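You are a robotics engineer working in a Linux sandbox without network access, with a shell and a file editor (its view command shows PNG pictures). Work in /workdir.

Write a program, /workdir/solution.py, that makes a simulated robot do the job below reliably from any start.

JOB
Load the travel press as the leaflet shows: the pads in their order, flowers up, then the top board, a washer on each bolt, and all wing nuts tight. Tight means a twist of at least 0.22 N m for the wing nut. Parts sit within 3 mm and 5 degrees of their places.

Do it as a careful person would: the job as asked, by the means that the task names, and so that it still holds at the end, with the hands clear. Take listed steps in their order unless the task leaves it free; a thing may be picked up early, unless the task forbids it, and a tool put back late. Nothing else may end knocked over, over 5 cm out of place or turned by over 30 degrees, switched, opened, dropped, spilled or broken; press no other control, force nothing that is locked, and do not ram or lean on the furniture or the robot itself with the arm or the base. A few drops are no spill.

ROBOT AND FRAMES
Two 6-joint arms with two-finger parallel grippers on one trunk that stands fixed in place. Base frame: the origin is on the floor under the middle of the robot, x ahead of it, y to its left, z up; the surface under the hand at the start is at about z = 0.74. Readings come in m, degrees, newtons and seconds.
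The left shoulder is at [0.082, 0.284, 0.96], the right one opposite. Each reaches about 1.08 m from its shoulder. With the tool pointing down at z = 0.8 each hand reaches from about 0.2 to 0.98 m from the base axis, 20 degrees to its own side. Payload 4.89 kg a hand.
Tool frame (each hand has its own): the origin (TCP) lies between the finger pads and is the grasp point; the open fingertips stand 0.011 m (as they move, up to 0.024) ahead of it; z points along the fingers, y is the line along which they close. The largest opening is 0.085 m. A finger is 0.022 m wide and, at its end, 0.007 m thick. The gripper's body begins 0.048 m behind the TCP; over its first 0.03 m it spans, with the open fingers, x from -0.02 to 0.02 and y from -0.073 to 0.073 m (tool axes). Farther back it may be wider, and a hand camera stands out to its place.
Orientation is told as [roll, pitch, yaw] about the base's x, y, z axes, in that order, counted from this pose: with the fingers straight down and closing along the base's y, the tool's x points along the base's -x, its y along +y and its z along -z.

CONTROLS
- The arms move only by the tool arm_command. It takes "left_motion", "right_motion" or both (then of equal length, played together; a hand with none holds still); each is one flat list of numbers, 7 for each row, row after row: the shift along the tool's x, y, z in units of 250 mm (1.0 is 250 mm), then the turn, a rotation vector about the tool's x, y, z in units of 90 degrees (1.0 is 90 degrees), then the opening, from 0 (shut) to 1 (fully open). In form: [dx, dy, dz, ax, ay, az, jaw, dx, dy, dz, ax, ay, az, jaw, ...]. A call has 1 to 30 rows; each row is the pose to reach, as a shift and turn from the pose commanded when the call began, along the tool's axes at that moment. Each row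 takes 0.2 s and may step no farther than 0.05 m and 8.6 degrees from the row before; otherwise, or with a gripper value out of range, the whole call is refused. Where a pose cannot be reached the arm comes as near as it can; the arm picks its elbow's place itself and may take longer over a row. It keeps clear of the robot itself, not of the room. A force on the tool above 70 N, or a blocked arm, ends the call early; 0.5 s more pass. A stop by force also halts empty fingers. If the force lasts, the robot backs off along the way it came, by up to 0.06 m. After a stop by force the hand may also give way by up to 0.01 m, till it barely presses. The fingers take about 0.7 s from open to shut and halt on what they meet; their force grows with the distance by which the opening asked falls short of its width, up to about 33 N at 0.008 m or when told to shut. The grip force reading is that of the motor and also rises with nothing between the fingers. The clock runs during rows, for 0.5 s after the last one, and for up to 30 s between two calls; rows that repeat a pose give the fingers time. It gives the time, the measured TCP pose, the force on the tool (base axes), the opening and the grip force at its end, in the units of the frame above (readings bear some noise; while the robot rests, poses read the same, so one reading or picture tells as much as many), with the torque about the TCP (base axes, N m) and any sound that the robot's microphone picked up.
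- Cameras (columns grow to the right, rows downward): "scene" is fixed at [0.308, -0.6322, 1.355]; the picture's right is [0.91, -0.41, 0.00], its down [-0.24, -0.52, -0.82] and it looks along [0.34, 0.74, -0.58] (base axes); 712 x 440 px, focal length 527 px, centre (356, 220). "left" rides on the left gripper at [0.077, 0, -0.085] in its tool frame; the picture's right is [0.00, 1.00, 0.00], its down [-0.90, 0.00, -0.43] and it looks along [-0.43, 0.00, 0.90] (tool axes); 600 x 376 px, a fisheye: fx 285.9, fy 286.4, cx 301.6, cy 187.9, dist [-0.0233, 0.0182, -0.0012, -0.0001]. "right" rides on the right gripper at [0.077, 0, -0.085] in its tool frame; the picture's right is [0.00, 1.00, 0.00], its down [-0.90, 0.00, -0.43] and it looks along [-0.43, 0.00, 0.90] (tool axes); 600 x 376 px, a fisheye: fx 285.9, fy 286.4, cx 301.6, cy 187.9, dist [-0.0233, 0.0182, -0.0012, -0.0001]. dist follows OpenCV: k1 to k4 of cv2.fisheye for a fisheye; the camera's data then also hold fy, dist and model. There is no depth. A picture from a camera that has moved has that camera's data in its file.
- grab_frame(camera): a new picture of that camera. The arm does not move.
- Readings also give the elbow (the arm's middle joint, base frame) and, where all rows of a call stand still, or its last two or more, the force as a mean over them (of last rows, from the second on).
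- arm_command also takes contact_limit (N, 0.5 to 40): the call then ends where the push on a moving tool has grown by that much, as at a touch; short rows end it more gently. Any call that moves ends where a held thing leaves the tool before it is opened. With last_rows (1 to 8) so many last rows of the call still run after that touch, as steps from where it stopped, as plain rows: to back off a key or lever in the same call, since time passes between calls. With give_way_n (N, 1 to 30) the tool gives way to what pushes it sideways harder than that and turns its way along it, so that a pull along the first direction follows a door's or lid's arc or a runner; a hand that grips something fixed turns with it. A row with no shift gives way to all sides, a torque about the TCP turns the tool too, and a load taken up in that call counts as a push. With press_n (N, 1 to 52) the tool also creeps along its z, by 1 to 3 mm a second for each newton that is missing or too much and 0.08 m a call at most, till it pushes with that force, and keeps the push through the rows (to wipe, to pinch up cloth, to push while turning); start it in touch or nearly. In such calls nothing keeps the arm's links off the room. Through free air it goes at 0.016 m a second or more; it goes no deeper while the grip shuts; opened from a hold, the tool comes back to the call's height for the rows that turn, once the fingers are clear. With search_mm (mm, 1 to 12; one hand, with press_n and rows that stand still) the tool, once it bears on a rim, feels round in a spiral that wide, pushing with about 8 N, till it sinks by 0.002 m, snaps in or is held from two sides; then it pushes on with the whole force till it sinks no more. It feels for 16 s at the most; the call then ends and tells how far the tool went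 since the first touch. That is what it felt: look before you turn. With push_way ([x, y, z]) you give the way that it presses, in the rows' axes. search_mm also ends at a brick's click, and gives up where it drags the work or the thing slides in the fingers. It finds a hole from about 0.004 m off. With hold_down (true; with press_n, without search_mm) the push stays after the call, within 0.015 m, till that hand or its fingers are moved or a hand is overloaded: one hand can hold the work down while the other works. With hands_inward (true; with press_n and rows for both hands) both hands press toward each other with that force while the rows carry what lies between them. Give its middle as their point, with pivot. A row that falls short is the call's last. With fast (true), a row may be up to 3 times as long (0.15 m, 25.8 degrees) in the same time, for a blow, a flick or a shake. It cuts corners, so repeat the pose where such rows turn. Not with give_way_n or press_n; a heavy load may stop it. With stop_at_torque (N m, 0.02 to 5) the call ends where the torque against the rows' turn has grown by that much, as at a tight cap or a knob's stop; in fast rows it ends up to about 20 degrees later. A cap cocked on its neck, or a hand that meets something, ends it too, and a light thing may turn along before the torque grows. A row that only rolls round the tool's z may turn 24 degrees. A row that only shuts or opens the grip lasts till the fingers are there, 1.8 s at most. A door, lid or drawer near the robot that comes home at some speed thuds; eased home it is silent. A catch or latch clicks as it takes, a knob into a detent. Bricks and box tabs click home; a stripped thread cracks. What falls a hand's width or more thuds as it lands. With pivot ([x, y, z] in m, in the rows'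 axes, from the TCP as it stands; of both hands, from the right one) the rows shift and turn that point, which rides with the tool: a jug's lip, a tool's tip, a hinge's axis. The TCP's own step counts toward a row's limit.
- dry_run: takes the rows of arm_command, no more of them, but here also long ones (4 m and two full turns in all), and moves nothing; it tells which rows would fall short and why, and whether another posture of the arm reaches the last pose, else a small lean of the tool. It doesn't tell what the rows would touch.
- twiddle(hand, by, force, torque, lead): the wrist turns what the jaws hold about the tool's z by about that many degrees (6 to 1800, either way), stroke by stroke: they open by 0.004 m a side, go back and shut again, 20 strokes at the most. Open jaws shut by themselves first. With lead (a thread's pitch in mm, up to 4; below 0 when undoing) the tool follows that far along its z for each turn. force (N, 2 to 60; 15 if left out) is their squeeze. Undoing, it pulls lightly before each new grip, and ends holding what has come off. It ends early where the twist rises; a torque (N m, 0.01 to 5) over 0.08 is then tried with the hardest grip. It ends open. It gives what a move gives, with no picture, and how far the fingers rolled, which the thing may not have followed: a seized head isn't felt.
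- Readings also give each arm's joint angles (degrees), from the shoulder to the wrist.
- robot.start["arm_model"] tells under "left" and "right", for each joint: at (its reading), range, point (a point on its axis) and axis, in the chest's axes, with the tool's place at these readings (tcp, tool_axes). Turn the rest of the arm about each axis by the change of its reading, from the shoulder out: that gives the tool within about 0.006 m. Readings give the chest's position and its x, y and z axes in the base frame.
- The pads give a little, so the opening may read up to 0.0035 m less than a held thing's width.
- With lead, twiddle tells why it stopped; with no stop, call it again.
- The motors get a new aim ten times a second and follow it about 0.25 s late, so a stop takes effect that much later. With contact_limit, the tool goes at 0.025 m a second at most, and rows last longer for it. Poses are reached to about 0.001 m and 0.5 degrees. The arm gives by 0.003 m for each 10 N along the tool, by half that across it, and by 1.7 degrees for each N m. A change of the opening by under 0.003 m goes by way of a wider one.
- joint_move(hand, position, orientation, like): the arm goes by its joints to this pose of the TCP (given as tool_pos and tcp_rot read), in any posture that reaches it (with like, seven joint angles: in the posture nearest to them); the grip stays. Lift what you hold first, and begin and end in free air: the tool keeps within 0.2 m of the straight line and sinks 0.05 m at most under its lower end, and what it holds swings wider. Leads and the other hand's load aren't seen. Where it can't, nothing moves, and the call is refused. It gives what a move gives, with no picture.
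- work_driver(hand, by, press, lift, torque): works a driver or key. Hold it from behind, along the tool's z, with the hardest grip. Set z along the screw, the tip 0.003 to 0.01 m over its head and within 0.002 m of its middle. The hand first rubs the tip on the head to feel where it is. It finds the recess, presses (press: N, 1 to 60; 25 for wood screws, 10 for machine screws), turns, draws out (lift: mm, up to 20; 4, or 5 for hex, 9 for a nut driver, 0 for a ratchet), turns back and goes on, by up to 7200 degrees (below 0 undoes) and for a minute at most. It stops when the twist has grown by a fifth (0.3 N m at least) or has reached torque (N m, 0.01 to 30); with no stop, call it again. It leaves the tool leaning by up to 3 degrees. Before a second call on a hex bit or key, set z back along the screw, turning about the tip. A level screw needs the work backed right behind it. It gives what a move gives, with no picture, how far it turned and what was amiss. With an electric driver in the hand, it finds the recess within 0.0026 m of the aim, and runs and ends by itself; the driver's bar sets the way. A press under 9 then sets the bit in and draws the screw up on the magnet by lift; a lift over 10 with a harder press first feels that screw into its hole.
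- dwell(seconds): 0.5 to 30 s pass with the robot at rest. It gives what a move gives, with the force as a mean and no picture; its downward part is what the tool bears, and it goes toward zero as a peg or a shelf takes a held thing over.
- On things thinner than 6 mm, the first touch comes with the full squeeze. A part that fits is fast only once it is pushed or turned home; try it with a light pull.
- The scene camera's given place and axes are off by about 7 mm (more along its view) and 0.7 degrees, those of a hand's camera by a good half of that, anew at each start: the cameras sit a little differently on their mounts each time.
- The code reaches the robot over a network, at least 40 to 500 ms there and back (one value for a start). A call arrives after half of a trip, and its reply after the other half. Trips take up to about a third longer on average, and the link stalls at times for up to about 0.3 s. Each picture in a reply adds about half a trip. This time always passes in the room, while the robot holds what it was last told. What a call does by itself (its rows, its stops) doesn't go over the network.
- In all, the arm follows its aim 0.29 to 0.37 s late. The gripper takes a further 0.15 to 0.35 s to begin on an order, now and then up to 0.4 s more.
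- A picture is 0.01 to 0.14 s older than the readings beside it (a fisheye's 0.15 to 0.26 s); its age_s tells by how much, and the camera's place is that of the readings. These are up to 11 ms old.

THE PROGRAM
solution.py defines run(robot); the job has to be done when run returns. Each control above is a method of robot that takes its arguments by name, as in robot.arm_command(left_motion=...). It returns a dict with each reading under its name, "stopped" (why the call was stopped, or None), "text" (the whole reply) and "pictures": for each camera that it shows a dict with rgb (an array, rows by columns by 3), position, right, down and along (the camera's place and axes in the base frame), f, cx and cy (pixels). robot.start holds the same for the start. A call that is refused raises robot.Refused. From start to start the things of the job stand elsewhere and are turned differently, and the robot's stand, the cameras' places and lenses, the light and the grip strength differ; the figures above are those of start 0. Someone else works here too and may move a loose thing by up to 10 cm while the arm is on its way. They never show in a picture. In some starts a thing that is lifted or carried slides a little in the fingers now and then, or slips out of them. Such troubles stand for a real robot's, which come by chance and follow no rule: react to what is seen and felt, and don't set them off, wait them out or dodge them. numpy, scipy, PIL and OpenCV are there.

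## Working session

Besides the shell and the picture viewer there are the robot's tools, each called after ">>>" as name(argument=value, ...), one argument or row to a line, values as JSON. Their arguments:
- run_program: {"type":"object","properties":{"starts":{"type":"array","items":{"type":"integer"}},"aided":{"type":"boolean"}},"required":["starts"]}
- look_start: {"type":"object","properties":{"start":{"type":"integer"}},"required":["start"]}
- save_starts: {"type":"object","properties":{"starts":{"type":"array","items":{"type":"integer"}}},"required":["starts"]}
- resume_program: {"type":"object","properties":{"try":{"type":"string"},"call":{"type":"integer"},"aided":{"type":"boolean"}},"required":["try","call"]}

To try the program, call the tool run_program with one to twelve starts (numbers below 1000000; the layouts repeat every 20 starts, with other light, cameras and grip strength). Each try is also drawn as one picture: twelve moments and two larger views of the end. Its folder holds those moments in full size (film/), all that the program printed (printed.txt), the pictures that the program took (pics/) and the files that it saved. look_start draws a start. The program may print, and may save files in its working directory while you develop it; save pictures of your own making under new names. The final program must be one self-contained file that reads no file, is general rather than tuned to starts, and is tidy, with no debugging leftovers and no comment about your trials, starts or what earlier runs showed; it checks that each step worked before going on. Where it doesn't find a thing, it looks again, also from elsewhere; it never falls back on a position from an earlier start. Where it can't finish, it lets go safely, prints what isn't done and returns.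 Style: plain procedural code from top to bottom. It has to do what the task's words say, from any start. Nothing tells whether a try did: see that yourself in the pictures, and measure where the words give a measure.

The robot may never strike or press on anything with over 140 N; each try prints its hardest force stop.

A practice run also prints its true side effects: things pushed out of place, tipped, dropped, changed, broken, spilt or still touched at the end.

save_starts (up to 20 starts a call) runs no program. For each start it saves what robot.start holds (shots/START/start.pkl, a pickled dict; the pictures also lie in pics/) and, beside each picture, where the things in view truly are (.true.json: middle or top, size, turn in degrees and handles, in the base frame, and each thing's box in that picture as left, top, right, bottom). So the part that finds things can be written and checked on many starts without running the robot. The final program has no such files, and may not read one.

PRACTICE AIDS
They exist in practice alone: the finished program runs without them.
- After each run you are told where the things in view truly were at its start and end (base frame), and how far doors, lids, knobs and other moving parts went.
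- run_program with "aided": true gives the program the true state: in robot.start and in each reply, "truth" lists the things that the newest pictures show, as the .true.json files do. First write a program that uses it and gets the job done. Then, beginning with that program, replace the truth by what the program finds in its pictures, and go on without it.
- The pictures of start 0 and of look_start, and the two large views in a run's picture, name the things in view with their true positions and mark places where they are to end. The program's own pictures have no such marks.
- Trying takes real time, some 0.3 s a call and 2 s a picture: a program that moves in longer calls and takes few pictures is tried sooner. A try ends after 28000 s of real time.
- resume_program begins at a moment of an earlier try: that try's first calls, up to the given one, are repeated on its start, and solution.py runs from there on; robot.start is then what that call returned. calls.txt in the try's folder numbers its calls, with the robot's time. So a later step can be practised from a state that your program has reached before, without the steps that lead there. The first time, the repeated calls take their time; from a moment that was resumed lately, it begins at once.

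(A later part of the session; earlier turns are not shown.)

```bash
cd /workdir && cat src/e_room.py src/g_pads.py
```

```text
# ---------------------------------------------------------------- room to move and to look

def bolt_top(corner):
    return outer(flat(kit["press"], BOLT_HEIGHT), [BOLT_SPAN * corner[0], BOLT_SPAN * corner[1], 0])


def blocks():
    """What stands on the mat, as (name, place, half sizes, lowest, highest)."""
    yaw, press = kit["mat"][2], kit["press"]
    rail = outer(flat(kit["mat"]), [MAT_HALF[0] - RAIL_HALF, 0, 0])
    found = [("rail", (*rail[:2], yaw), (RAIL_HALF, MAT_HALF[1]), -1, STAND_HEIGHT),
             ("press", press, (BOARD_HALF,) * 2, -1, kit["stack"])]
    found += [("bolt", (*bolt_top(corner)[:2], press[2]), (BOLT_RADIUS,) * 2, -1, BOLT_HEIGHT) for corner in CORNERS]
    found += [(name + " stand", place, (STAND_HALF,) * 2, -1, STAND_HEIGHT) for name, place in kit["stands"].items()]
    found += [("strip", (*spot[:2], yaw), (0.017, 0.006), -1, STRIP_HEIGHT) for spot in kit["strips"]]
    found += [("washer", (*spot[:2], yaw), (WASHER_RADIUS,) * 2, -1, 0.01) for spot in kit["washers"]]
    found += [("nut", (*spot[:2], yaw), (0.015, 0.015), -1, ground(spot) + NUT_HEIGHT) for spot in kit["nuts"]]
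    for name, (place, height) in kit["sheets"].items():
        found.append((name, place, (BOARD_HALF if name == "top" else PAD_HALF,) * 2, -1, height))
        if name == "top":
            found.append(("handle", place, HANDLE_HALF, height, height + HANDLE_HEIGHT))
    return found


def off_mat(points):
    """How far outside the mat points lie."""
    return (np.abs(inner(flat(kit["mat"]), points)[..., :2]) - MAT_HALF).max(axis=-1)


def ground(points):
    return np.where(off_mat(points) < 0.002, 0, -MAT_THICK)


def floors(point, reach=0.02):
    """The heights of the surfaces on which a small part near a point may lie."""
    point = flat([*point[:2], 0])[0]
    tops = [high for name, place, half, _, high in blocks() if name.endswith(("press", "stand"))
            and (np.abs(inner(flat(place), point)[:2]) - half).max() < reach]
    return tops + [0.0] * bool(off_mat(point) < reach) + [-MAT_THICK] * bool(off_mat(point) > -reach)


def gaps_to_things(points, but=()):
    """How far points are from the things on the mat and from the leaflet that leans back behind it."""
    local = inner(flat(kit["mat"]), points)
    gaps = MAT_HALF[0] + 0.065 + 0.45 * local[..., 2] - local[..., 0]
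    for name, place, half, low, high in blocks():
        if name not in but:
            middle = flat(place, (low + high) / 2)
            gaps = np.minimum(gaps, (np.abs(inner(middle, points)) - [*half, (high - low) / 2]).max(axis=-1))
    return gaps


def free_ground(view, points):
    """Where points lie near the mat with no known thing on them or in the way of the camera."""
    rays = unit(view["pose"][0] - points)
    hidden = [gaps_to_things(points + rays * way, ("strip",)) < 0.003 for way in np.arange(0, 0.08, 0.008)]
    return ~np.any(hidden, axis=0) & (off_mat(points) < 0.14)


def clearance(hand, pose, jaw, but=()):
    """The least gap between an arm and the things; below zero if it is out of reach or in the mat or the table."""
    if not reachable(hand, pose):
        return -1.0
    fingers, balls = outer(pose, np.concatenate(gripper_pieces(jaw))), arm_points(hand, pose)[4:12]
    points = np.concatenate([fingers, balls])
    radius = 0.06 * (np.arange(len(points)) >= len(fingers))
    if (points[:, 2] - radius < kit["level"] + ground(points)).any():
        return -1.0
    return (gaps_to_things(points, but) - radius).min()


def hands_for(point):
    """Both hands, the nearer one first."""
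    return sorted(SIDE, key=lambda hand: -SIDE[hand] * inner(flat(kit["mat"]), [*point[:2], 0])[1])


def camera_poses(hand, spot, height, facing, lean, avoid):
    """Tool poses that bring a hand's camera to a height over a spot, the handiest first."""
    others = list(avoid) + [arms[OTHER[hand]]["pose"]] * busy(OTHER[hand])
    for more, turn in sorted(itertools.product((0, 20, 35), range(-160, 181, 20)), key=lambda c: 4 * c[0] + abs(c[1])):
        rot = rz(facing + turn) @ ry(max(lean, more)) @ DOWN
        pose = flat([*spot[:2], 0], height)[0] - rot @ LENS, rot
        if clearance(hand, pose, OPEN) > 0.015 and all(hands_apart(hand, pose, other) > 0.15 for other in others):
            yield pose


def picture(hand):
    call("dwell", seconds=0.5)
    return make_view(call("grab_frame", camera=hand)["pictures"][hand], hand)


def look(hands, spot, height, facing=None, lean=0, avoid=()):
    """A picture from a height over a spot, by the first of the hands that gets there; or None."""
    for hand in hands:
        now = bearing(-arms[hand]["pose"][1][:, 0])
        for pose in itertools.islice(camera_poses(hand, spot, height, now if facing is None else facing, lean, avoid), 6):
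            jaw = None if arms[hand]["load"] else OPEN
            if allowed(hand, way_to(hand, pose, jaw)):
                travel(hand, pose, jaw)
                return picture(hand)
    return None


def look_near(hands, spot, height, **options):
    """Like look, but from farther aside and higher up if need be."""
    view = look(hands, spot, height, **options)
    for back, turn in itertools.product((0.04, 0.08, 0.13, 0.2), (0, 70, -70)):
        facing = bearing(spot[:2] - shoulder(hands[0])[:2]) - SIDE[hands[0]] * turn
        view = view or look(hands, spot[:2] - rz(facing)[:2, 0] * back, height + 0.4 * back, **dict(options, facing=facing))
    if not view:
        raise Mishap("no camera gets near enough")
    return view


def look_round(spot):
    """Three close pictures of a small part."""
    views = [look_near(hands_for(spot), spot, 0.17 + max(floors(spot)), facing=kit["mat"][2], lean=10)]
    hand, eye = views[0]["hand"], views[0]["pose"][0]
    facing = bearing(-arms[hand]["pose"][1][:, 0])
    return views + [look_near([hand], eye + rz(facing) @ [-0.06, side, 0], 0.16 + max(floors(spot)), facing=facing, lean=10)
                    for side in (0.06, -0.06)]


# ---------------------------------------------------------------- the pads

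def tipped(place, height, tilt, pivot):
    """The pose of a pad's underside with its near edge (toward -x) raised about a line at x = pivot."""
    return chain(flat(place, height), (np.array([pivot, 0, 0]) - ry(tilt) @ [pivot, 0, 0], ry(tilt)))


def pinch(pad, hold, lead, slack=0.0):
    """The row whose lower finger touches a pad's near edge, with the fingers steeper than the pad by lead."""
    jaw = (PAD_THICK + slack + hold["depth"] * np.sin(np.radians(lead))) / np.cos(np.radians(lead))
    along, _, up = (rz(hold["swing"]) @ ry(lead)).T
    position = [-PAD_HALF, hold["offset"], 0] + up * jaw / 2 - along * (tip(jaw) - hold["depth"])
    rot = np.array([np.cross(hold["roll"] * up, along), hold["roll"] * up, along]).T
    return (*chain(pad, (position, rot)), jaw)


def picking_way(place, height, hold):
    """Rows that reach under a pad's edge and tip it up on its stand. They end ajar, so that the shut has its full squeeze."""
    place = place + [0, 0, hold["side"]]
    under = pinch(flat(place, height - PAD_THICK - 0.002), hold, hold["slope"], 0.006)
    outside = under[0] - rz(place[2])[:, 0] * (hold["depth"] * np.cos(np.radians(hold["slope"])) + 0.005)
    way = [(outside, *under[1:]), under]
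    for share in np.linspace(0, 1, 7):
        pad = tipped(place, height - PAD_THICK, hold["tilt"] * share, STAND_HALF)
        way.append(pinch(pad, hold, 2 + (hold["slope"] - 2) * (1 - share)))
    return way + [way[-1], pinch(pad, hold, 0, 0.005)]


def laying_way(hold):
    """Rows that set a pad's far edge on the stack and let its near edge down between the bolts."""
    tilt, place = hold["tilt"] + 3, kit["press"] + [0, 0, hold["side"] + hold["turn"]]
    back = 0.012 * (1 - np.cos(np.radians(tilt))) + PAD_THICK * np.sin(np.radians(tilt)) - 0.001
    toward = rz(place[2])[:, 0]
    way = [(*pinch(tipped(place - toward * (back + more), kit["stack"] + over, tilt, PAD_HALF), hold, 0)[:2], 0.0)
           for more, over in ((0.004, BOLT_HEIGHT + 0.012 - kit["stack"]), (0.004, 0.003), (0, 0.001))]
    for share in np.linspace(0, 1, 7):
        now = tilt + (7 - tilt) * share
        way.append(pinch(tipped(place - toward * back * (1 - share), kit["stack"], now, PAD_HALF), hold, 38 * share, 0.007))
    return way + [(way[-1][0] - toward * 0.02, *way[-1][1:])]


def choose_hold(name):
    """The plainest choice of hand, edge and slope that leaves room for taking a pad and for laying it."""
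    def awkwardness(hold):
        sideways = sum(abs(wrap(place[2] + hold["side"] + turn + SIDE[hold["hand"]] * 75)) for turn in (0, hold["turn"]))
        return (50 * abs(hold["offset"]) + (hold["slope"] - 45) / 15 + (hold["tilt"] - 21) / 20 + 3 * bool(hold["turn"])
                + sideways / 70 + 0.5 * (hold["roll"] == SIDE[hold["hand"]])
                + 9 * (kit["tried"].count((name, hold["hand"], hold["side"], hold["turn"])) > 2))

    place, height = kit["sheets"][name]
    options = dict(hand=SIDE, side=(0, 90, -90), roll=(1, -1), turn=(0, 90, -90, 180), slope=(45, 52, 58), tilt=(21, 27),
                   offset=(0, 0.01, -0.01, 0.018, -0.018), depth=[0.016], swing=[0])
    choices = sorted((dict(zip(options, values)) for values in itertools.product(*options.values())), key=awkwardness)
    for room, most, ignored in ((0.005, 2.7, ()), (0.002, 3.4, ()), (0.002, 7, ()), (0.0005, 99, ("nut",))):
        for hold in (hold for hold in choices if awkwardness(hold) < most):
            hand, picking, laying = hold["hand"], picking_way(place, height, hold), laying_way(hold)
            rows = [picking[0], picking[5], picking[-1], laying[0], laying[2], laying[-1]]
            but = (name, name + " stand", *ignored)
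            if (all(reachable(hand, row) for row in rows)
                    and all(clearance(hand, row[:2], row[2], but) > room for row in rows[:3])
                    and all(clearance(hand, row[:2], row[2], (*but, "press")) > room for row in rows[3:])
                    and allowed(hand, way_to(hand, rows[0][:2])[:-3:3] + rows)):
                return hold
    raise Mishap("no hand finds room to take it")


def measure_hold(view, hold):
    """Find in a picture by the other hand how the pad sits in the fingers."""
    def face(numbers):
        seat = dict(hold, offset=numbers[0], depth=numbers[1], swing=numbers[2])
        tool = pinch((np.zeros(3), np.eye(3)), seat, 0)[:2]
        sagged = (np.array([-0.05, 0, 0]) + ry(numbers[3]) @ [0.05, 0, PAD_THICK], ry(numbers[3]))
        return chain(measured(hold["hand"]), relative(tool, sagged))

    guess, best = np.array([hold["offset"], hold["depth"], hold["swing"], 0]), (None, 0)
    for deeper, swing in itertools.product((0, -0.007, 0.007), (0, -8, 8, -16, 16)):
        if best[1] < 0.85:
            best = max(best, fit([view], [view["image"]], lambda n, view: placed(face(n), PAD_EDGE), guess + [0, deeper, swing, 0],
                                 [0.004, 0.004, 4, 1.5], (10, 6, 3, 2)), key=lambda each: each[1])
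    log("hold share", best[1])
    if best[1] > 0.6:
        hold.update(zip(("offset", "depth", "swing"), best[0]))
    return best[1] > 0.6


def take_pad(name):
    """Pinch a pad's edge and lift it off its stand. Gives the hold."""
    place, height = locate_sheet(name)
    hold = choose_hold(name)
    kit["tried"].append((name, hold["hand"], hold["side"], hold["turn"]))
    hand, way = hold["hand"], picking_way(place, height, hold)
    make_room(hand, way)
    travel(hand, raised(way[0], 0.025), way[0][2])
    if sink(hand, 0.025, 0.005, 4):
        raise Mishap("the fingers met something beside it")
    move(hand, *way[1], step=0.006)
    play(hand, rows_along(hand, way[2:]))
    try:
        grasp(hand, PAD_THICK)
    except Mishap:
        play(hand, rows_along(hand, way[::-1], 0.006))
        raise
    arms[hand]["way back"] = way[::-1]
    shift(hand, UP * 0.03, step=0.012)
    return hold


def lay_pad(name):
    hold = take_pad(name)
    hand, watcher = hold["hand"], OTHER[hold["hand"]]
    over = laying_way(hold)[0]
    waits = ((over[0] - rz(turn) @ unit(over[1][:, 2] * [1, 1, 0]) * 0.13, over[1]) for turn in (0, 45, -45, 90, -90))
    travel(hand, next((pose for pose in waits if reachable(hand, pose) and allowed(hand, way_to(hand, pose))), over[:2]), height=0.14)
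    locate_press([watcher], [row[:2] for row in laying_way(hold)[::5]])
    for _ in range(4):
        move(hand, *laying_way(hold)[0], step=0.02)
        if measure_hold(picture(watcher), hold) and gap_between(laying_way(hold)[0], arms[hand]["pose"]) < 0.008:
            break
    else:
        raise Mishap("it does not show well in the fingers")
    way = laying_way(hold)
    move(hand, *way[0], step=0.003)
    if move(hand, *way[1], step=0.005, contact_limit=3) and measured(hand)[0][2] > way[1][0][2] + 0.006:
        raise Mishap("it met a bolt")
    move(hand, *way[2], step=0.002)
    arms[hand]["load"] = None
    play(hand, rows_along(hand, way[3:-1]))
    move(hand, *way[-1], step=0.004)
    shift(hand, 3 * (way[-1][0] - way[-2][0]) + UP * 0.08)
    confirm_layer(name, PAD_THICK, watcher)


def confirm_layer(name, thickness, hand):
    """See that a pad or the top board lies flat and square on the press."""
    kit.update(laid=kit["laid"] + [name], stack=kit["stack"] + thickness)
    try:
        view = locate_press([hand])
        if name in PAD_ORDER:
            place, share = fit([view], [view["image"]], lambda n, view: placed(flat(n, kit["stack"]), PAD_EDGE),
                               kit["press"], [0.003, 0.003, 4])
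            off = place - kit["press"]
            log("pad off", name, off, share)
    except Mishap:
        kit.update(laid=kit["laid"][:-1], stack=kit["stack"] - thickness)
        raise
    del kit["sheets"][name]
```

```bash
cd /workdir && cat src/h_parts.py src/y_run.py src/z_dev.py mk.py
```

```text
# ---------------------------------------------------------------- the top board and the washers

def upright(point, yaw):
    return np.array(point, float), rz(yaw) @ DOWN


def strain(hand, pose):
    """How far a pose turns the last joint from its middle."""
    return abs(lean_and_yaw(hand, pose)[3] - posture(hand, pose)[2])


def first_allowed(choices):
    """The first (hand, pose, later pose) that the robot itself finds in reach."""
    for hand, pose, later in itertools.islice(choices, 25):
        if allowed(hand, way_to(hand, pose)) and allowed(hand, way_to(hand, later)):
            return hand, pose, later
    raise Mishap("no hand finds room to take it")


def come_down(hand, pose, jaw, to_floor=False):
    """Bring the open fingers down round a part, to a pose or on from there till they touch."""
    travel(hand, raised(pose, 0.024), jaw, 0.12)
    centre(hand, pose[0])
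    touched = sink(hand, 0.024 - 0.004 * to_floor, 0.004, 4)
    if to_floor and not touched:
        centre(hand, pose[0])
        touched = sink(hand, 0.008, 0.0012)
    if touched and measured(hand)[0][2] > pose[0][2] + 0.003:
        raise Mishap("the fingers met something on the way down")
    if not to_floor:
        centre(hand, pose[0], (1, 1, not touched))


def pick_up(hand, pose, jaw, width, to_floor=False):
    """Take a part at a tool pose and lift it clear. Gives the pose at which the fingers shut."""
    come_down(hand, pose, jaw, to_floor)
    grasp(hand, width)
    shut = measured(hand)
    arms[hand]["way back"] = [shut, (None, None, jaw)]
    shift(hand, UP * 0.03, step=0.01)
    return shut


def hover(hand, pose):
    """Bring a part to a pose just over the bolts."""
    travel(hand, raised(pose, 0.016), height=0.115)
    centre(hand, pose[0])
    if sink(hand, 0.016, 0.004):
        raise Mishap("it met something over the press")


def seat(hand, aim, depth, enough, spacing):
    """Lower the held part over a bolt, feeling round for it; at the aim the part would just touch the bolt."""
    centre(hand, aim)
    trim = (arms[hand]["pose"][0] - aim) * [1, 1, 0]
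    for number in range(12):
        goal = aim + rz(137.5 * number)[:, 0] * spacing * np.sqrt(max(0, number - 1))
        if number:
            hop(hand, goal + trim)
        sink(hand, arms[hand]["pose"][0][2] - aim[2] + depth, 0.0012)
        if measured(hand)[0][2] < aim[2] - enough:
            arms[hand]["way back"] = []
            return
        trim += 0.4 * (goal - measured(hand)[0]) * [1, 1, 0]
    raise Mishap("it does not go over the bolt")


def hop(hand, point):
    """Rise a little and move over a point."""
    above = [0, 0, max(point[2], measured(hand)[0][2]) + 0.0025]
    play(hand, rows_along(hand, [(spot * [1, 1, 0] + above, None, None) for spot in (arms[hand]["pose"][0], point)], 0.003))


def measure_top(hand, within):
    """The pose of the top board in the fingers, told by its holes in the hand's own camera."""
    view, tool = picture(hand), measured(hand)
    holes = joined([placed((np.array([*corner, 0]) * BOLT_SPAN, np.eye(3)), circle(0.005, 24)) for corner in CORNERS])
    best = None, 0
    for aside, tilt in itertools.product((0, 0.005, -0.005), (0, 6, -6, 12, -12)):
        if best[1] < 0.8:
            guess = chain(tool, (within[0] + [aside, 0, 0], ry(tilt) @ within[1]))
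            best = max(best, fit_shape([view], lambda toward: holes, guess, [0.001, 0.003, 0.003, 4, 0.3, 0.5], (10, 5, 3, 2)),
                       key=lambda each: each[1])
    log("top in hand", brief(relative(chain(tool, within), best[0])), best[1])
    if best[1] < 0.55:
        raise Mishap("its holes do not show")
    return relative(tool, best[0])


def lay_top():
    place, height = locate_sheet("top")
    reach = 0.003 + tip(0)

    def choices():
        for turn, hand, side in itertools.product((0, 180, 90, -90), hands_for(place), (90, -90)):
            pose = upright(flat(place, height + reach)[0], place[2] - SIDE[hand] * side)
            later = upright(flat(kit["press"], PRESS_HEIGHT + reach)[0], kit["press"][2] + turn - SIDE[hand] * side)
            if clearance(hand, pose, 0.04, ("top", "handle")) > 0 and reachable(hand, later):
                yield hand, pose, later

    def aim():
        return chain(flat(kit["press"] + [0, 0, turn], BOLT_HEIGHT + TOP_THICK), inverse(within))

    hand, pose, later = first_allowed(choices())
    within = relative(pick_up(hand, pose, 0.04, 2 * HANDLE_HALF[0]), flat(place, height))
    turn = round(wrap(bearing(chain(later, within)[1][:, 0]) - kit["press"][2]) / 90) * 90
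    shift(hand, UP * 0.05, step=0.02)
    locate_press([OTHER[hand]])
    travel(hand, raised(aim(), 0.021), height=0.115)
    within = measure_top(hand, within)
    move(hand, *raised(aim(), 0.021), step=0.004, turn=3)
    sink(hand, 0.016, 0.004)
    seat(hand, aim()[0], 0.008, 0.005, 0.0006)
    sink(hand, 0.022, 0.003, 6)
    if measured(hand)[0][2] > aim()[0][2] - (BOLT_HEIGHT - kit["stack"]) + 0.004:
        play(hand, [(*arms[hand]["pose"], 0.0)] * 10, press_n=8)
    release(hand, 0.02)
    shift(hand, UP * 0.04)
    confirm_layer("top", TOP_THICK, hand)


def locate_bolts(hand):
    return locate_press([hand, OTHER[hand]], height=0.22, facing=kit["press"][2])


def feel_bolt(hand, corner, yaw, shape, within, thickness):
    """The TCP's position at which a held washer or nut is right over a bolt and just touches it.

    The part may have slid in the fingers. A touch of its rim on the bolt tells its height, and the camera the rest.
    """
    rot = upright(within, yaw)[1]
    aim = bolt_top(corner) + UP * thickness / 2 - rot @ within
    hover(hand, (aim + rot[:, 1] * 0.0065 + UP * 0.005, rot))
    if not sink(hand, 0.012, 0.0012):
        raise Mishap("the bolt is not where it was seen")
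    view, tool = picture(hand), measured(hand)
    expected = outer(tool, within + [0, 0, tool[0][2] - aim[2]])
    score, pose = match_shape([view], shape, [tool[1] @ ry(tilt) @ DOWN for tilt in (0, 6, -6)], expected, 0.006, 0.0003)[0]
    slid = inner((expected, tool[1]), pose[0])
    log("in hand", round(score, 2), slid, round(tool[0][2] - aim[2], 4), round(tilt_of(pose[1])), within)
    aim = np.array([*aim[:2], tool[0][2]]) - rot[:, 0] * slid[0] * (abs(slid[0]) > 0.0008 and abs(slid[1]) < 0.001)
    hop(hand, aim)
    return aim


def search_metal():
    """Look at the press, over the mat and round it for washers and nuts."""
    views = [locate_bolts("left")]
    note_metal(views + [overview(x, y, 0.31) for x, y in ((0.06, 0.28), (-0.1, 0.3), (-0.1, 0.05), (0.08, 0.05), (0.08, -0.2),
                                                         (-0.12, -0.2), (-0.1, -0.42), (0.08, -0.42))])


def locate_part(kind, see, least):
    """Find the next loose washer or nut, strike it from the list, and give its pose."""
    for search in (False, True):
        if search:
            search_metal()
        others = [spot for other in ("washers", "nuts") if other != kind and search for spot in kit[other]]
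        for about in kit[kind] + others:
            score, pose = see(look_round(about), about)
            for each in ("washers", "nuts") if score > least else (kind,):
                kit[each] = [spot for spot in kit[each] if spot is not about]
            if score > least:
                return pose
    raise Mishap(f"no more {kind} are in sight")


def grip_at(point, yaw, lean, low, width):
    """The tool pose whose fingers shut round a point, with their lowest corner at a height."""
    rot = rz(yaw) @ ry(lean) @ DOWN
    sine, cosine = abs(np.sin(np.radians(lean))), np.cos(np.radians(lean))
    inset = np.clip((point[2] - low) / (sine + cosine), 0.004, 0.011)
    along = (point[2] - low - inset * sine) / cosine
    return point - rot @ [(inset - 0.011) * np.sign(lean), 0, tip(width) - along], rot


def floor_under(pose):
    """The z of the surface on which a small part lies."""
    return kit["level"] + max([floor for floor in floors(pose[0], 0.003) if kit["level"] + floor < pose[0][2] + 0.002], default=-MAT_THICK)


def free_spots(hand):
    """Points on the mat with much room round them."""
    spots = [outer(flat(kit["mat"]), [x, SIDE[hand] * y, 0]) for y in np.arange(0.12, 0.38, 0.02)
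             for x in np.arange(-0.12, 0.1, 0.02)]
    return sorted(spots, key=lambda spot: 0.05 * length(spot[:2]) - min(0.06, gaps_to_things(spot + UP * 0.004)))


def put_aside(kind, part, choices, jaw, to_floor):
    """Take a part in the first allowed way and set it down at that way's later pose."""
    hand, pose, later = first_allowed(choices)
    log("aside", hand, brief(pose), brief(later))
    within = relative(pick_up(hand, pose, jaw(pose), None, to_floor), part)
    travel(hand, raised(later, 0.02))
    sink(hand, 0.022, 0.002)
    kit[kind].insert(0, outer(measured(hand), within[0]))
    release(hand, 0.016)
    shift(hand, UP * 0.04, step=0.01)


def lay_washer(corner):
    jaw = 2 * WASHER_RADIUS + 0.012

    def choices():
        turns = (0, 180, 15, -15) + (30, -30, 60, -60, 90) * bool(fallen)
        yaws = np.add(bearing(washer[1][:, 2]), turns[:2]) if leaning else np.add(kit["mat"][2], turns)
        for room, hand, yaw, aside in itertools.product((0.001, -0.004, -0.02), hands_for(washer[0]), yaws, (0, 0.007, -0.007)):
            position, rot = grip_at(washer[0], yaw, 0, floor + 0.0005 if fallen else washer[0][2] - 0.004, 2 * WASHER_RADIUS)
            pose = position + rot[:, 0] * aside * fallen, rot
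            if clearance(hand, pose, jaw, ("press",) if fallen else ("strip",)) > room:
                if leaning:
                    yield hand, pose, (pose[0] + free_spots(hand)[0] - [*washer[0][:2], floor], rot)
                else:
                    yield hand, pose, upright(bolt_top(corner) + UP * 0.02, kit["press"][2])

    for _ in range(3):
        washer = locate_part("washers", see_washer, 0.5)
        floor, leaning = floor_under(washer), tilt_of(washer[1]) > 12
        fallen = leaning or washer[0][2] < floor + 0.005
        if not leaning:
            break
        put_aside("washers", washer, choices(), lambda pose: jaw, True)
    else:
        raise Mishap("the washer does not lie flat")
    hand, pose, _ = first_allowed(choices())
    within = inner(pick_up(hand, pose, jaw, 2 * WASHER_RADIUS, fallen), washer[0]) * [1, 0, 1]
    seat(hand, feel_bolt(hand, corner, kit["press"][2], washer_edges, within, WASHER_THICK), 0.008, 0.004, 0.0005)
    release(hand)
    view = locate_bolts(hand)
    score = rings(view, bolt_top(corner) + UP * (PRESS_HEIGHT + 0.001 - BOLT_HEIGHT), 0.002)[0][0]
    log("washer on", score)
    if score < 0.42:
        raise Mishap("the washer is not on its bolt")
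    kit["washered"].append(corner)
    see_press(view)


# ---------------------------------------------------------------- the wing nuts

def stand_nut(nut):
    """Move a nut that lies, leans or is hard to get at to a free spot, and set it upright if there is room to."""
    lying, floor, wings = tilt_of(nut[1]) > 50, floor_under(nut), bearing(nut[1][:, 1])
    low = floor + (0.0005 if lying else 0.003)
    tips = outer(nut, [0, 0, 0.005]) - UP * abs(nut[1][2, 1]) * NUT_SPAN / 2

    def righting():
        for hand, lean, flip in itertools.product(hands_for(nut[0]), (0, 15, -15, 25, -25, 40, -40), (90, -90)):
            pose = grip_at(tips, wings + flip, lean, low, NUT_SPAN)
            within = relative(pose, nut)
            needed = np.degrees(np.arctan2(within[1][0, 2], -within[1][2, 2]))
            if abs(needed) > 84 or clearance(hand, pose, NUT_SPAN + 0.01, ("press",) * (floor > kit["level"] + 0.03)) < 0.001:
                continue
            rots = [rz(yaw) @ ry(np.clip(needed, -65, 65)) @ DOWN for yaw in (0, 45, -45, 90, -90, 135, -135)]
            laters = ((spot + UP * NUT_HEIGHT / 2 - rot @ within[0], rot) for spot in free_spots(hand)[:4] for rot in rots)
            laters = (later for later in laters if clearance(hand, raised(later, 0.007), NUT_SPAN + 0.016) > 0.005)
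            yield from ((hand, pose, later) for later in itertools.islice(laters, 2))

    def shifting():
        for room, hand, lean, lowest, turn, aside in itertools.product(
                (0.001, -0.005), hands_for(nut[0]), (0, -25, 25), (low, max(low, kit["level"] + 0.001)), (0, 180, 90, -90), (0, 0.005, -0.005)):
            position, rot = grip_at(tips if turn % 180 else nut[0], wings + turn, lean, lowest, NUT_HEIGHT)
            pose = position + rot[:, 0] * aside * (not lean), rot
            if clearance(hand, pose, jaw(pose)) > room:
                yield hand, pose, (pose[0] + free_spots(hand)[0] - [*nut[0][:2], floor], rot)

    def jaw(pose):
        return 0.01 + (NUT_SPAN if abs(pose[1][:, 1] @ nut[1][:, 1]) > 0.7 else NUT_HEIGHT)

    put_aside("nuts", nut, itertools.chain(itertools.islice(righting(), 10), shifting()), jaw, lying)


def rolling(row, angle, pace=23):
    """Rows that roll the tool about its own axis, clockwise from above."""
    count = int(np.ceil(abs(angle) / pace))
    return [(row[0], row[1] @ rz(angle * (step + 1) / count), row[2]) for step in range(count)]


def turn_nut(hand, angle, pace, **options):
    return play(hand, rolling((*arms[hand]["pose"], 0.0), angle, pace), **options)


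def take_anew(hand, width):
    """Let a nut go, roll back by half a turn and shut the fingers on it again."""
    arms[hand]["load"] = None
    rows = [(*arms[hand]["pose"], NUT_SPAN + 0.011)]
    rows += rolling(rows[0], -179.9)
    play(hand, rows + [rows[-1], (*rows[-1][:2], 0.0)])
    arms[hand]["load"] = width
    if not holds(hand):
        release(hand)
        raise Mishap("the fingers lost the nut's wings")


def take_nut():
    """Lift the next nut by its wing tips, after standing it up if need be. Gives the hand and the nut's place in it."""
    for _ in range(5):
        nut = locate_part("nuts", see_nut, 0.38)
        floor = floor_under(nut)
        grips = [grip_at(nut[0], bearing(nut[1][:, 1]) + flip, 0, floor + low, NUT_SPAN) for low in (0.006, 0.0105) for flip in (90, -90)]
        for hand in hands_for(nut[0]) if tilt_of(nut[1]) < 8 else []:
            for pose in sorted(grips, key=lambda pose: pose[0][2] + 1e-5 * strain(hand, pose)):
                if clearance(hand, pose, NUT_SPAN + 0.01) > 0 and allowed(hand, way_to(hand, pose)):
                    shut = pick_up(hand, pose, NUT_SPAN + 0.01, NUT_SPAN)
                    return hand, inner(shut, [*nut[0][:2], floor + NUT_HEIGHT / 2]) * [1, 0, 1]
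        stand_nut(nut)
    raise Mishap("the nut does not stand up")


def start_nut(corner):
    hand, within = take_nut()
    yaw = posture(hand, upright(bolt_top(corner), 0))[2] + 140
    seat(hand, feel_bolt(hand, corner, yaw, nut_edges, within, NUT_HEIGHT), 0.004, 0.0011, 0.0008)
    for _ in range(2):
        lower = (*raised(arms[hand]["pose"], -PITCH / 2), 0.0)
        play(hand, [lower] + rolling(lower, 130, 15))
    for _ in range(8):
        take_anew(hand, NUT_SPAN)
        lower = (*raised(arms[hand]["pose"], -PITCH / 2), 0.0)
        play(hand, [lower] + rolling(lower, 179.9))
    release(hand)
    shift(hand, UP * 0.025, step=0.012)
    see_nut_on_bolt(hand, corner)
    locate_bolts(hand)


def see_nut_on_bolt(hand, corner):
    about = bolt_top(corner) + UP * 0.002
    for facing in (40, 0, 80):
        view = look_near([hand], about, BOLT_HEIGHT + 0.16, facing=-SIDE[hand] * facing)
        score, pose = match_shape([view], nut_edges, [rz(yaw) for yaw in range(0, 180, 3)], about, 0.02, 0.0005)[0]
        log("nut on", score, pose[0] - about)
        if score > 0.36:
            return fit_shape([view], nut_edges, pose, [0.002, 0.002, 1e-6, 1, 1, 4])[0]
    raise Mishap("the nut is not on its bolt")


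def hold_press(hand):
    """Press on the top board's edge on a hand's own side, so that the press cannot turn with the far nuts."""
    side = SIDE[hand]
    working = [upright(bolt_top((x, -side)) + UP * 0.02, yaw) for x in (1, -1) for yaw in (-90, 0, 90)]

    def choices():
        spot = outer(flat(kit["press"], kit["stack"]), [0, 0.055 * side, 0])
        for lean, swing, roll in ((lean, swing, roll) for swing in (0, 15, -15, 30, -30, 45, -45) for lean in (44, 52, 60) for roll in (90, -90)):
            rot = rz(kit["press"][2] - 90 * side + swing) @ ry(-lean) @ rz(roll * side) @ DOWN
            pose = spot + UP * 0.005 - rot[:, 2] * tip(0), rot
            if clearance(hand, pose, 0, ("press",)) > 0.004 and all(hands_apart(hand, pose, other) > 0.125 for other in working):
                yield hand, pose, pose

    _, pose, _ = first_allowed(choices())
    travel(hand, raised(pose, 0.008), 0.0)
    if not sink(hand, 0.018, 0.003, 4):
        raise Mishap("the press is not where it was seen")
    arms[hand]["pressing"] = True
    play(hand, [(*arms[hand]["pose"], 0.0)] * 5, press_n=22, hold_down=True, push_way=(-arms[hand]["pose"][1][2]).tolist())


def feels_tight(hand):
    """Turn a nut on in small steps while it resists, and tell whether it bore the twist that counts as tight."""
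    for _ in range(25):
        turn_nut(hand, 1.8, 2)
        twist = rig[hand + "_ft_torque"][2]
        if not 0.1 < twist < TIGHT:
            return twist >= TIGHT
    raise Mishap("the press turns with the nut")


def tighten_nut(corner):
    hand = "left" if corner[1] > 0 else "right"
    if not busy(OTHER[hand]):
        let_go(hand)
        locate_press([hand, OTHER[hand]])
        hold_press(OTHER[hand])
    nut = see_nut_on_bolt(hand, corner)
    spot = flat([*nut[0][:2], 0], PRESS_HEIGHT + 0.004 + tip(0))[0]
    heading = posture(hand, upright(spot, 0))[2]
    come_down(hand, upright(spot, heading + 60 + wrap(bearing(nut[1][:, 1]) - heading - 60, 180)), 0.032)
    grasp(hand, 2 * BOSS_RADIUS)
    for _ in range(40):
        stroke = lean_and_yaw(hand, arms[hand]["pose"])[3] - heading + 70
        if stroke < 5:
            take_anew(hand, 2 * BOSS_RADIUS)
        elif turn_nut(hand, stroke, 12, stop_at_torque=0.18) and feels_tight(hand):
            release(hand, 0.02)
            shift(hand, UP * 0.03, step=0.015)
            return
    raise Mishap("it does not get tight")


# ---------------------------------------------------------------- the job

def let_go(hand):
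    """Put back what a hand holds, or else set it down, and draw the hand up."""
    way, arms[hand]["way back"], arms[hand]["pressing"] = arms[hand]["way back"], [], False
    if arms[hand]["load"] and way:
        travel(hand, raised(way[0], 0.02))
        sink(hand, 0.02, 0.003)
        arms[hand]["load"] = None
        play(hand, rows_along(hand, way[1:], 0.006))
    elif arms[hand]["load"]:
        sink(hand, arms[hand]["pose"][0][2] - kit["level"], 0.005)
        release(hand)
    shift(hand, UP * max(0.0, kit["level"] + 0.135 - arms[hand]["pose"][0][2]), step=0.02)


def withdraw(hand):
    let_go(hand)
    travel(hand, rest_pose(hand), OPEN)


def attempt(step, *arguments, tries=6):
    """Do a step, and after a mishap do it anew. Gives the last mishap if it never worked."""
    for _ in range(tries):
        try:
            step(*arguments)
            return None
        except Mishap as mishap:
            reason = str(mishap)
            print(step.__name__, *arguments, "-", reason)
        for hand in [*SIDE, *SIDE]:
            try:
                let_go(hand)
            except Mishap as mishap:
                print("letting go -", mishap)
        if step in (lay_washer, start_nut):
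            kit.update(washers=[], nuts=[])
    return reason


def run(robot):
    rig.update(robot.start, robot=robot)
    kit["level"] = TABLE_ABOUT + MAT_THICK
    for hand in SIDE:
        arms[hand] = {"pose": measured(hand), "jaw": OPEN, "doubt": np.zeros(3), "lens": np.zeros(6),
                      "load": None, "way back": [], "pressing": False}
    steps = [("the survey", survey)] + [(f"the {name} pad", lay_pad, name) for name in PAD_ORDER]
    steps += [("the top board", lay_top)]
    for part, step in (("washer", lay_washer), ("nut", start_nut), ("tightening nut", tighten_nut)):
        steps += [(f"{part} {number + 1}", step, corner) for number, corner in enumerate(CORNERS)]
    for number, (_, *step) in enumerate(steps):
        reason = attempt(*step)
        if reason:
            print(f"Not done ({reason}):", ", ".join(each[0] for each in steps[number:]))
            break
    for hand in SIDE:
        attempt(withdraw, hand)


# ---- dev
import pickle, sys, time, traceback, copy
np.set_printoptions(precision=4, suppress=True, linewidth=220)
LOG = open('log.txt', 'w'); DEV = dict(n=0, calls=0, seen=set())
def log(*a):
    LOG.write(' '.join(str(x) for x in a) + '\n'); LOG.flush()
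def where():
    f = sys._getframe(2); out = []
    while f and f.f_code.co_name not in ('run', 'attempt'):
        if f.f_code.co_name not in ('play', 'move', 'shift', 'w', 'call'): out.append(f.f_code.co_name)
        f = f.f_back
    return '/'.join(out[::-1])
_call = call
def call(control, **a):
    r = _call(control, **a); DEV['calls'] += 1
    ch = []
    for t in r.get('truth') or []:
        if 'yaw' not in t: continue
        key = (t['name'], tuple(t['centre']), t['yaw'], t['tilt'])
        if key not in DEV['seen']:
            DEV['seen'].add(key); ch.append(f"{t['name'][:5] if 'press' not in t['name'] else t['name'][13:17]}{[round(x*1000) for x in t['centre']]}{t['yaw']:.0f},{t['tilt']}".replace(' ', ''))
    w = where(); ch = '| ' + ' '.join(ch) if ch else ''
    if control == 'grab_frame':
        DEV['n'] += 1; c = a['camera']
        name = f"s{DEV['n']:03d}_{c}_{[x for x in w.split('/') if x not in ('picture','look','look_near','overview','<listcomp>','<genexpr>')][-1]}.pkl"
        pickle.dump(dict(pic=r['pictures'][c], cam=c, r={k: v for k, v in rig.items() if k not in ('pictures', 'robot', 'truth')}, truth=r.get('truth'), kit=kit, arms=arms), open(name, 'wb'))
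        log(DEV['calls'], 'PIC', name, ch)
    elif control == 'dry_run':
        if 'short' in r['text']: log(DEV['calls'], 'DRY', w, r['text'][:230].replace('\n', ' '))
    elif control != 'dwell' or ch or 'picture' not in w:
        h = DEV['h'] = 'left' if 'left_motion' in a else 'right' if 'right_motion' in a else DEV.get('h', 'right')
        ex = [l[:110] for l in r['text'].split('\n') if not l.startswith(('time_s', 'left_', 'right_', 'chest', 'left joints allow', 'right joints allow'))]
        ex = ['TOUCH' if 'force on the tool changed by as much' in l else l for l in ex]
        log(DEV['calls'], r['time_s'], w, h[0], *[str(x).replace(' ', '') for x in ([round(x * 1000, 1) for x in r[h + '_tool_pos']], r[h + '_tcp_rot'], r[h + '_force'])], 'T', r[h + '_ft_torque'][2], 'o', round(r[h + '_opening'] * 1000, 1), r[h + '_gripper_force'], ('>> ' + ' ; '.join(ex)) if ex else '', ch)
    return r
def brief(x):
    if isinstance(x, dict): return 'view' if 'rgb' in x else {k: brief(v) for k, v in x.items()}
    if isinstance(x, (list, tuple)): return [brief(v) for v in x]
    if isinstance(x, np.ndarray): return Rotation.from_matrix(x).as_euler('xyz', degrees=True).round(1).tolist() if x.shape == (3, 3) else x.round(4).tolist()
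    return round(float(x), 4) if isinstance(x, (float, np.floating)) else x
def spy(name, after=None):
    if name not in globals(): return
    f = globals()[name]
    def w(*a, **k):
        t = time.process_time(); r = f(*a, **k)
        log('   =', name, brief(r), brief(after(*a)) if after else '', f'{time.process_time()-t:.1f}s'); return r
    w.__name__ = name; globals()[name] = w
for _n in 'choose_hold see_nut see_washer locate_sheet feel_bolt'.split(): spy(_n)
spy('calibrate', lambda h, v, s: arms[h]['lens']); spy('measure_hold', lambda v, h: [h['offset'], h['depth'], h['swing']])
spy('see_press', lambda v: kit['press']); spy('note_metal', lambda v: [kit['washers'], kit['nuts']])
_attempt = attempt
def attempt(step, *a, **k):
    DEV['step'] = DEV.get('step', 0) + 1
    if RESUME:
        st = DEV['st'] = DEV.get('st') or min(map(pickle.loads, RESUME), key=lambda st: abs(st.get('time', rig['time_s']) - rig['time_s']) + sum(gap_between(st['arms'][h]['pose'], measured(h)) for h in SIDE))
        if DEV['step'] < st['step']: return None
        if DEV['step'] == st['step']: kit.update(st['kit']); arms.update(st['arms']); DEV['calls'] = st.get('calls', 0)
    if DEV['step'] > LAST: return None
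    now = call('dwell', seconds=0.5)['time_s']
    log('STEP', DEV['step'], step.__name__, a[:1], 'call', DEV['calls'])
    pickle.dump(dict(step=DEV['step'], kit=kit, arms=arms, time=now, calls=DEV['calls']), open(f"step{DEV['step']:02d}.st", 'wb'))
    return _attempt(step, *a, **k)
_print = print
def print(*a): _print(*a); log('PRINT', *a)
import sys,glob
# mk.py [final] | [last=N] [resume=path.st]
o=dict(a.split('=') if '=' in a else (a,1) for a in sys.argv[1:])
s=''.join(open(f).read() for f in sorted(glob.glob('/workdir/src/[a-y]_*.py')))
res=[]
for r in o['resume'].split(',') if 'resume' in o else []:
    run,n=r.split(':'); c=[l.split()[-1] for l in open(f'/workdir/runs/{run}/log.txt') if l.startswith(f'STEP {n} ')][0]
    print(run,n,'call',c); res.append(open(f'/workdir/runs/{run}/step{int(n):02d}.st','rb').read())
if 'final' not in o:
    s+=open('/workdir/src/z_dev.py').read()+f"LAST={o.get('last',99)}\nRESUME={res!r}\n"
    if 'extra' in o: s+=open(o['extra']).read()
open('/workdir/solution.py','w').write(s); compile(s,'s','exec'); print(len(s.split('\n')),'lines')
```

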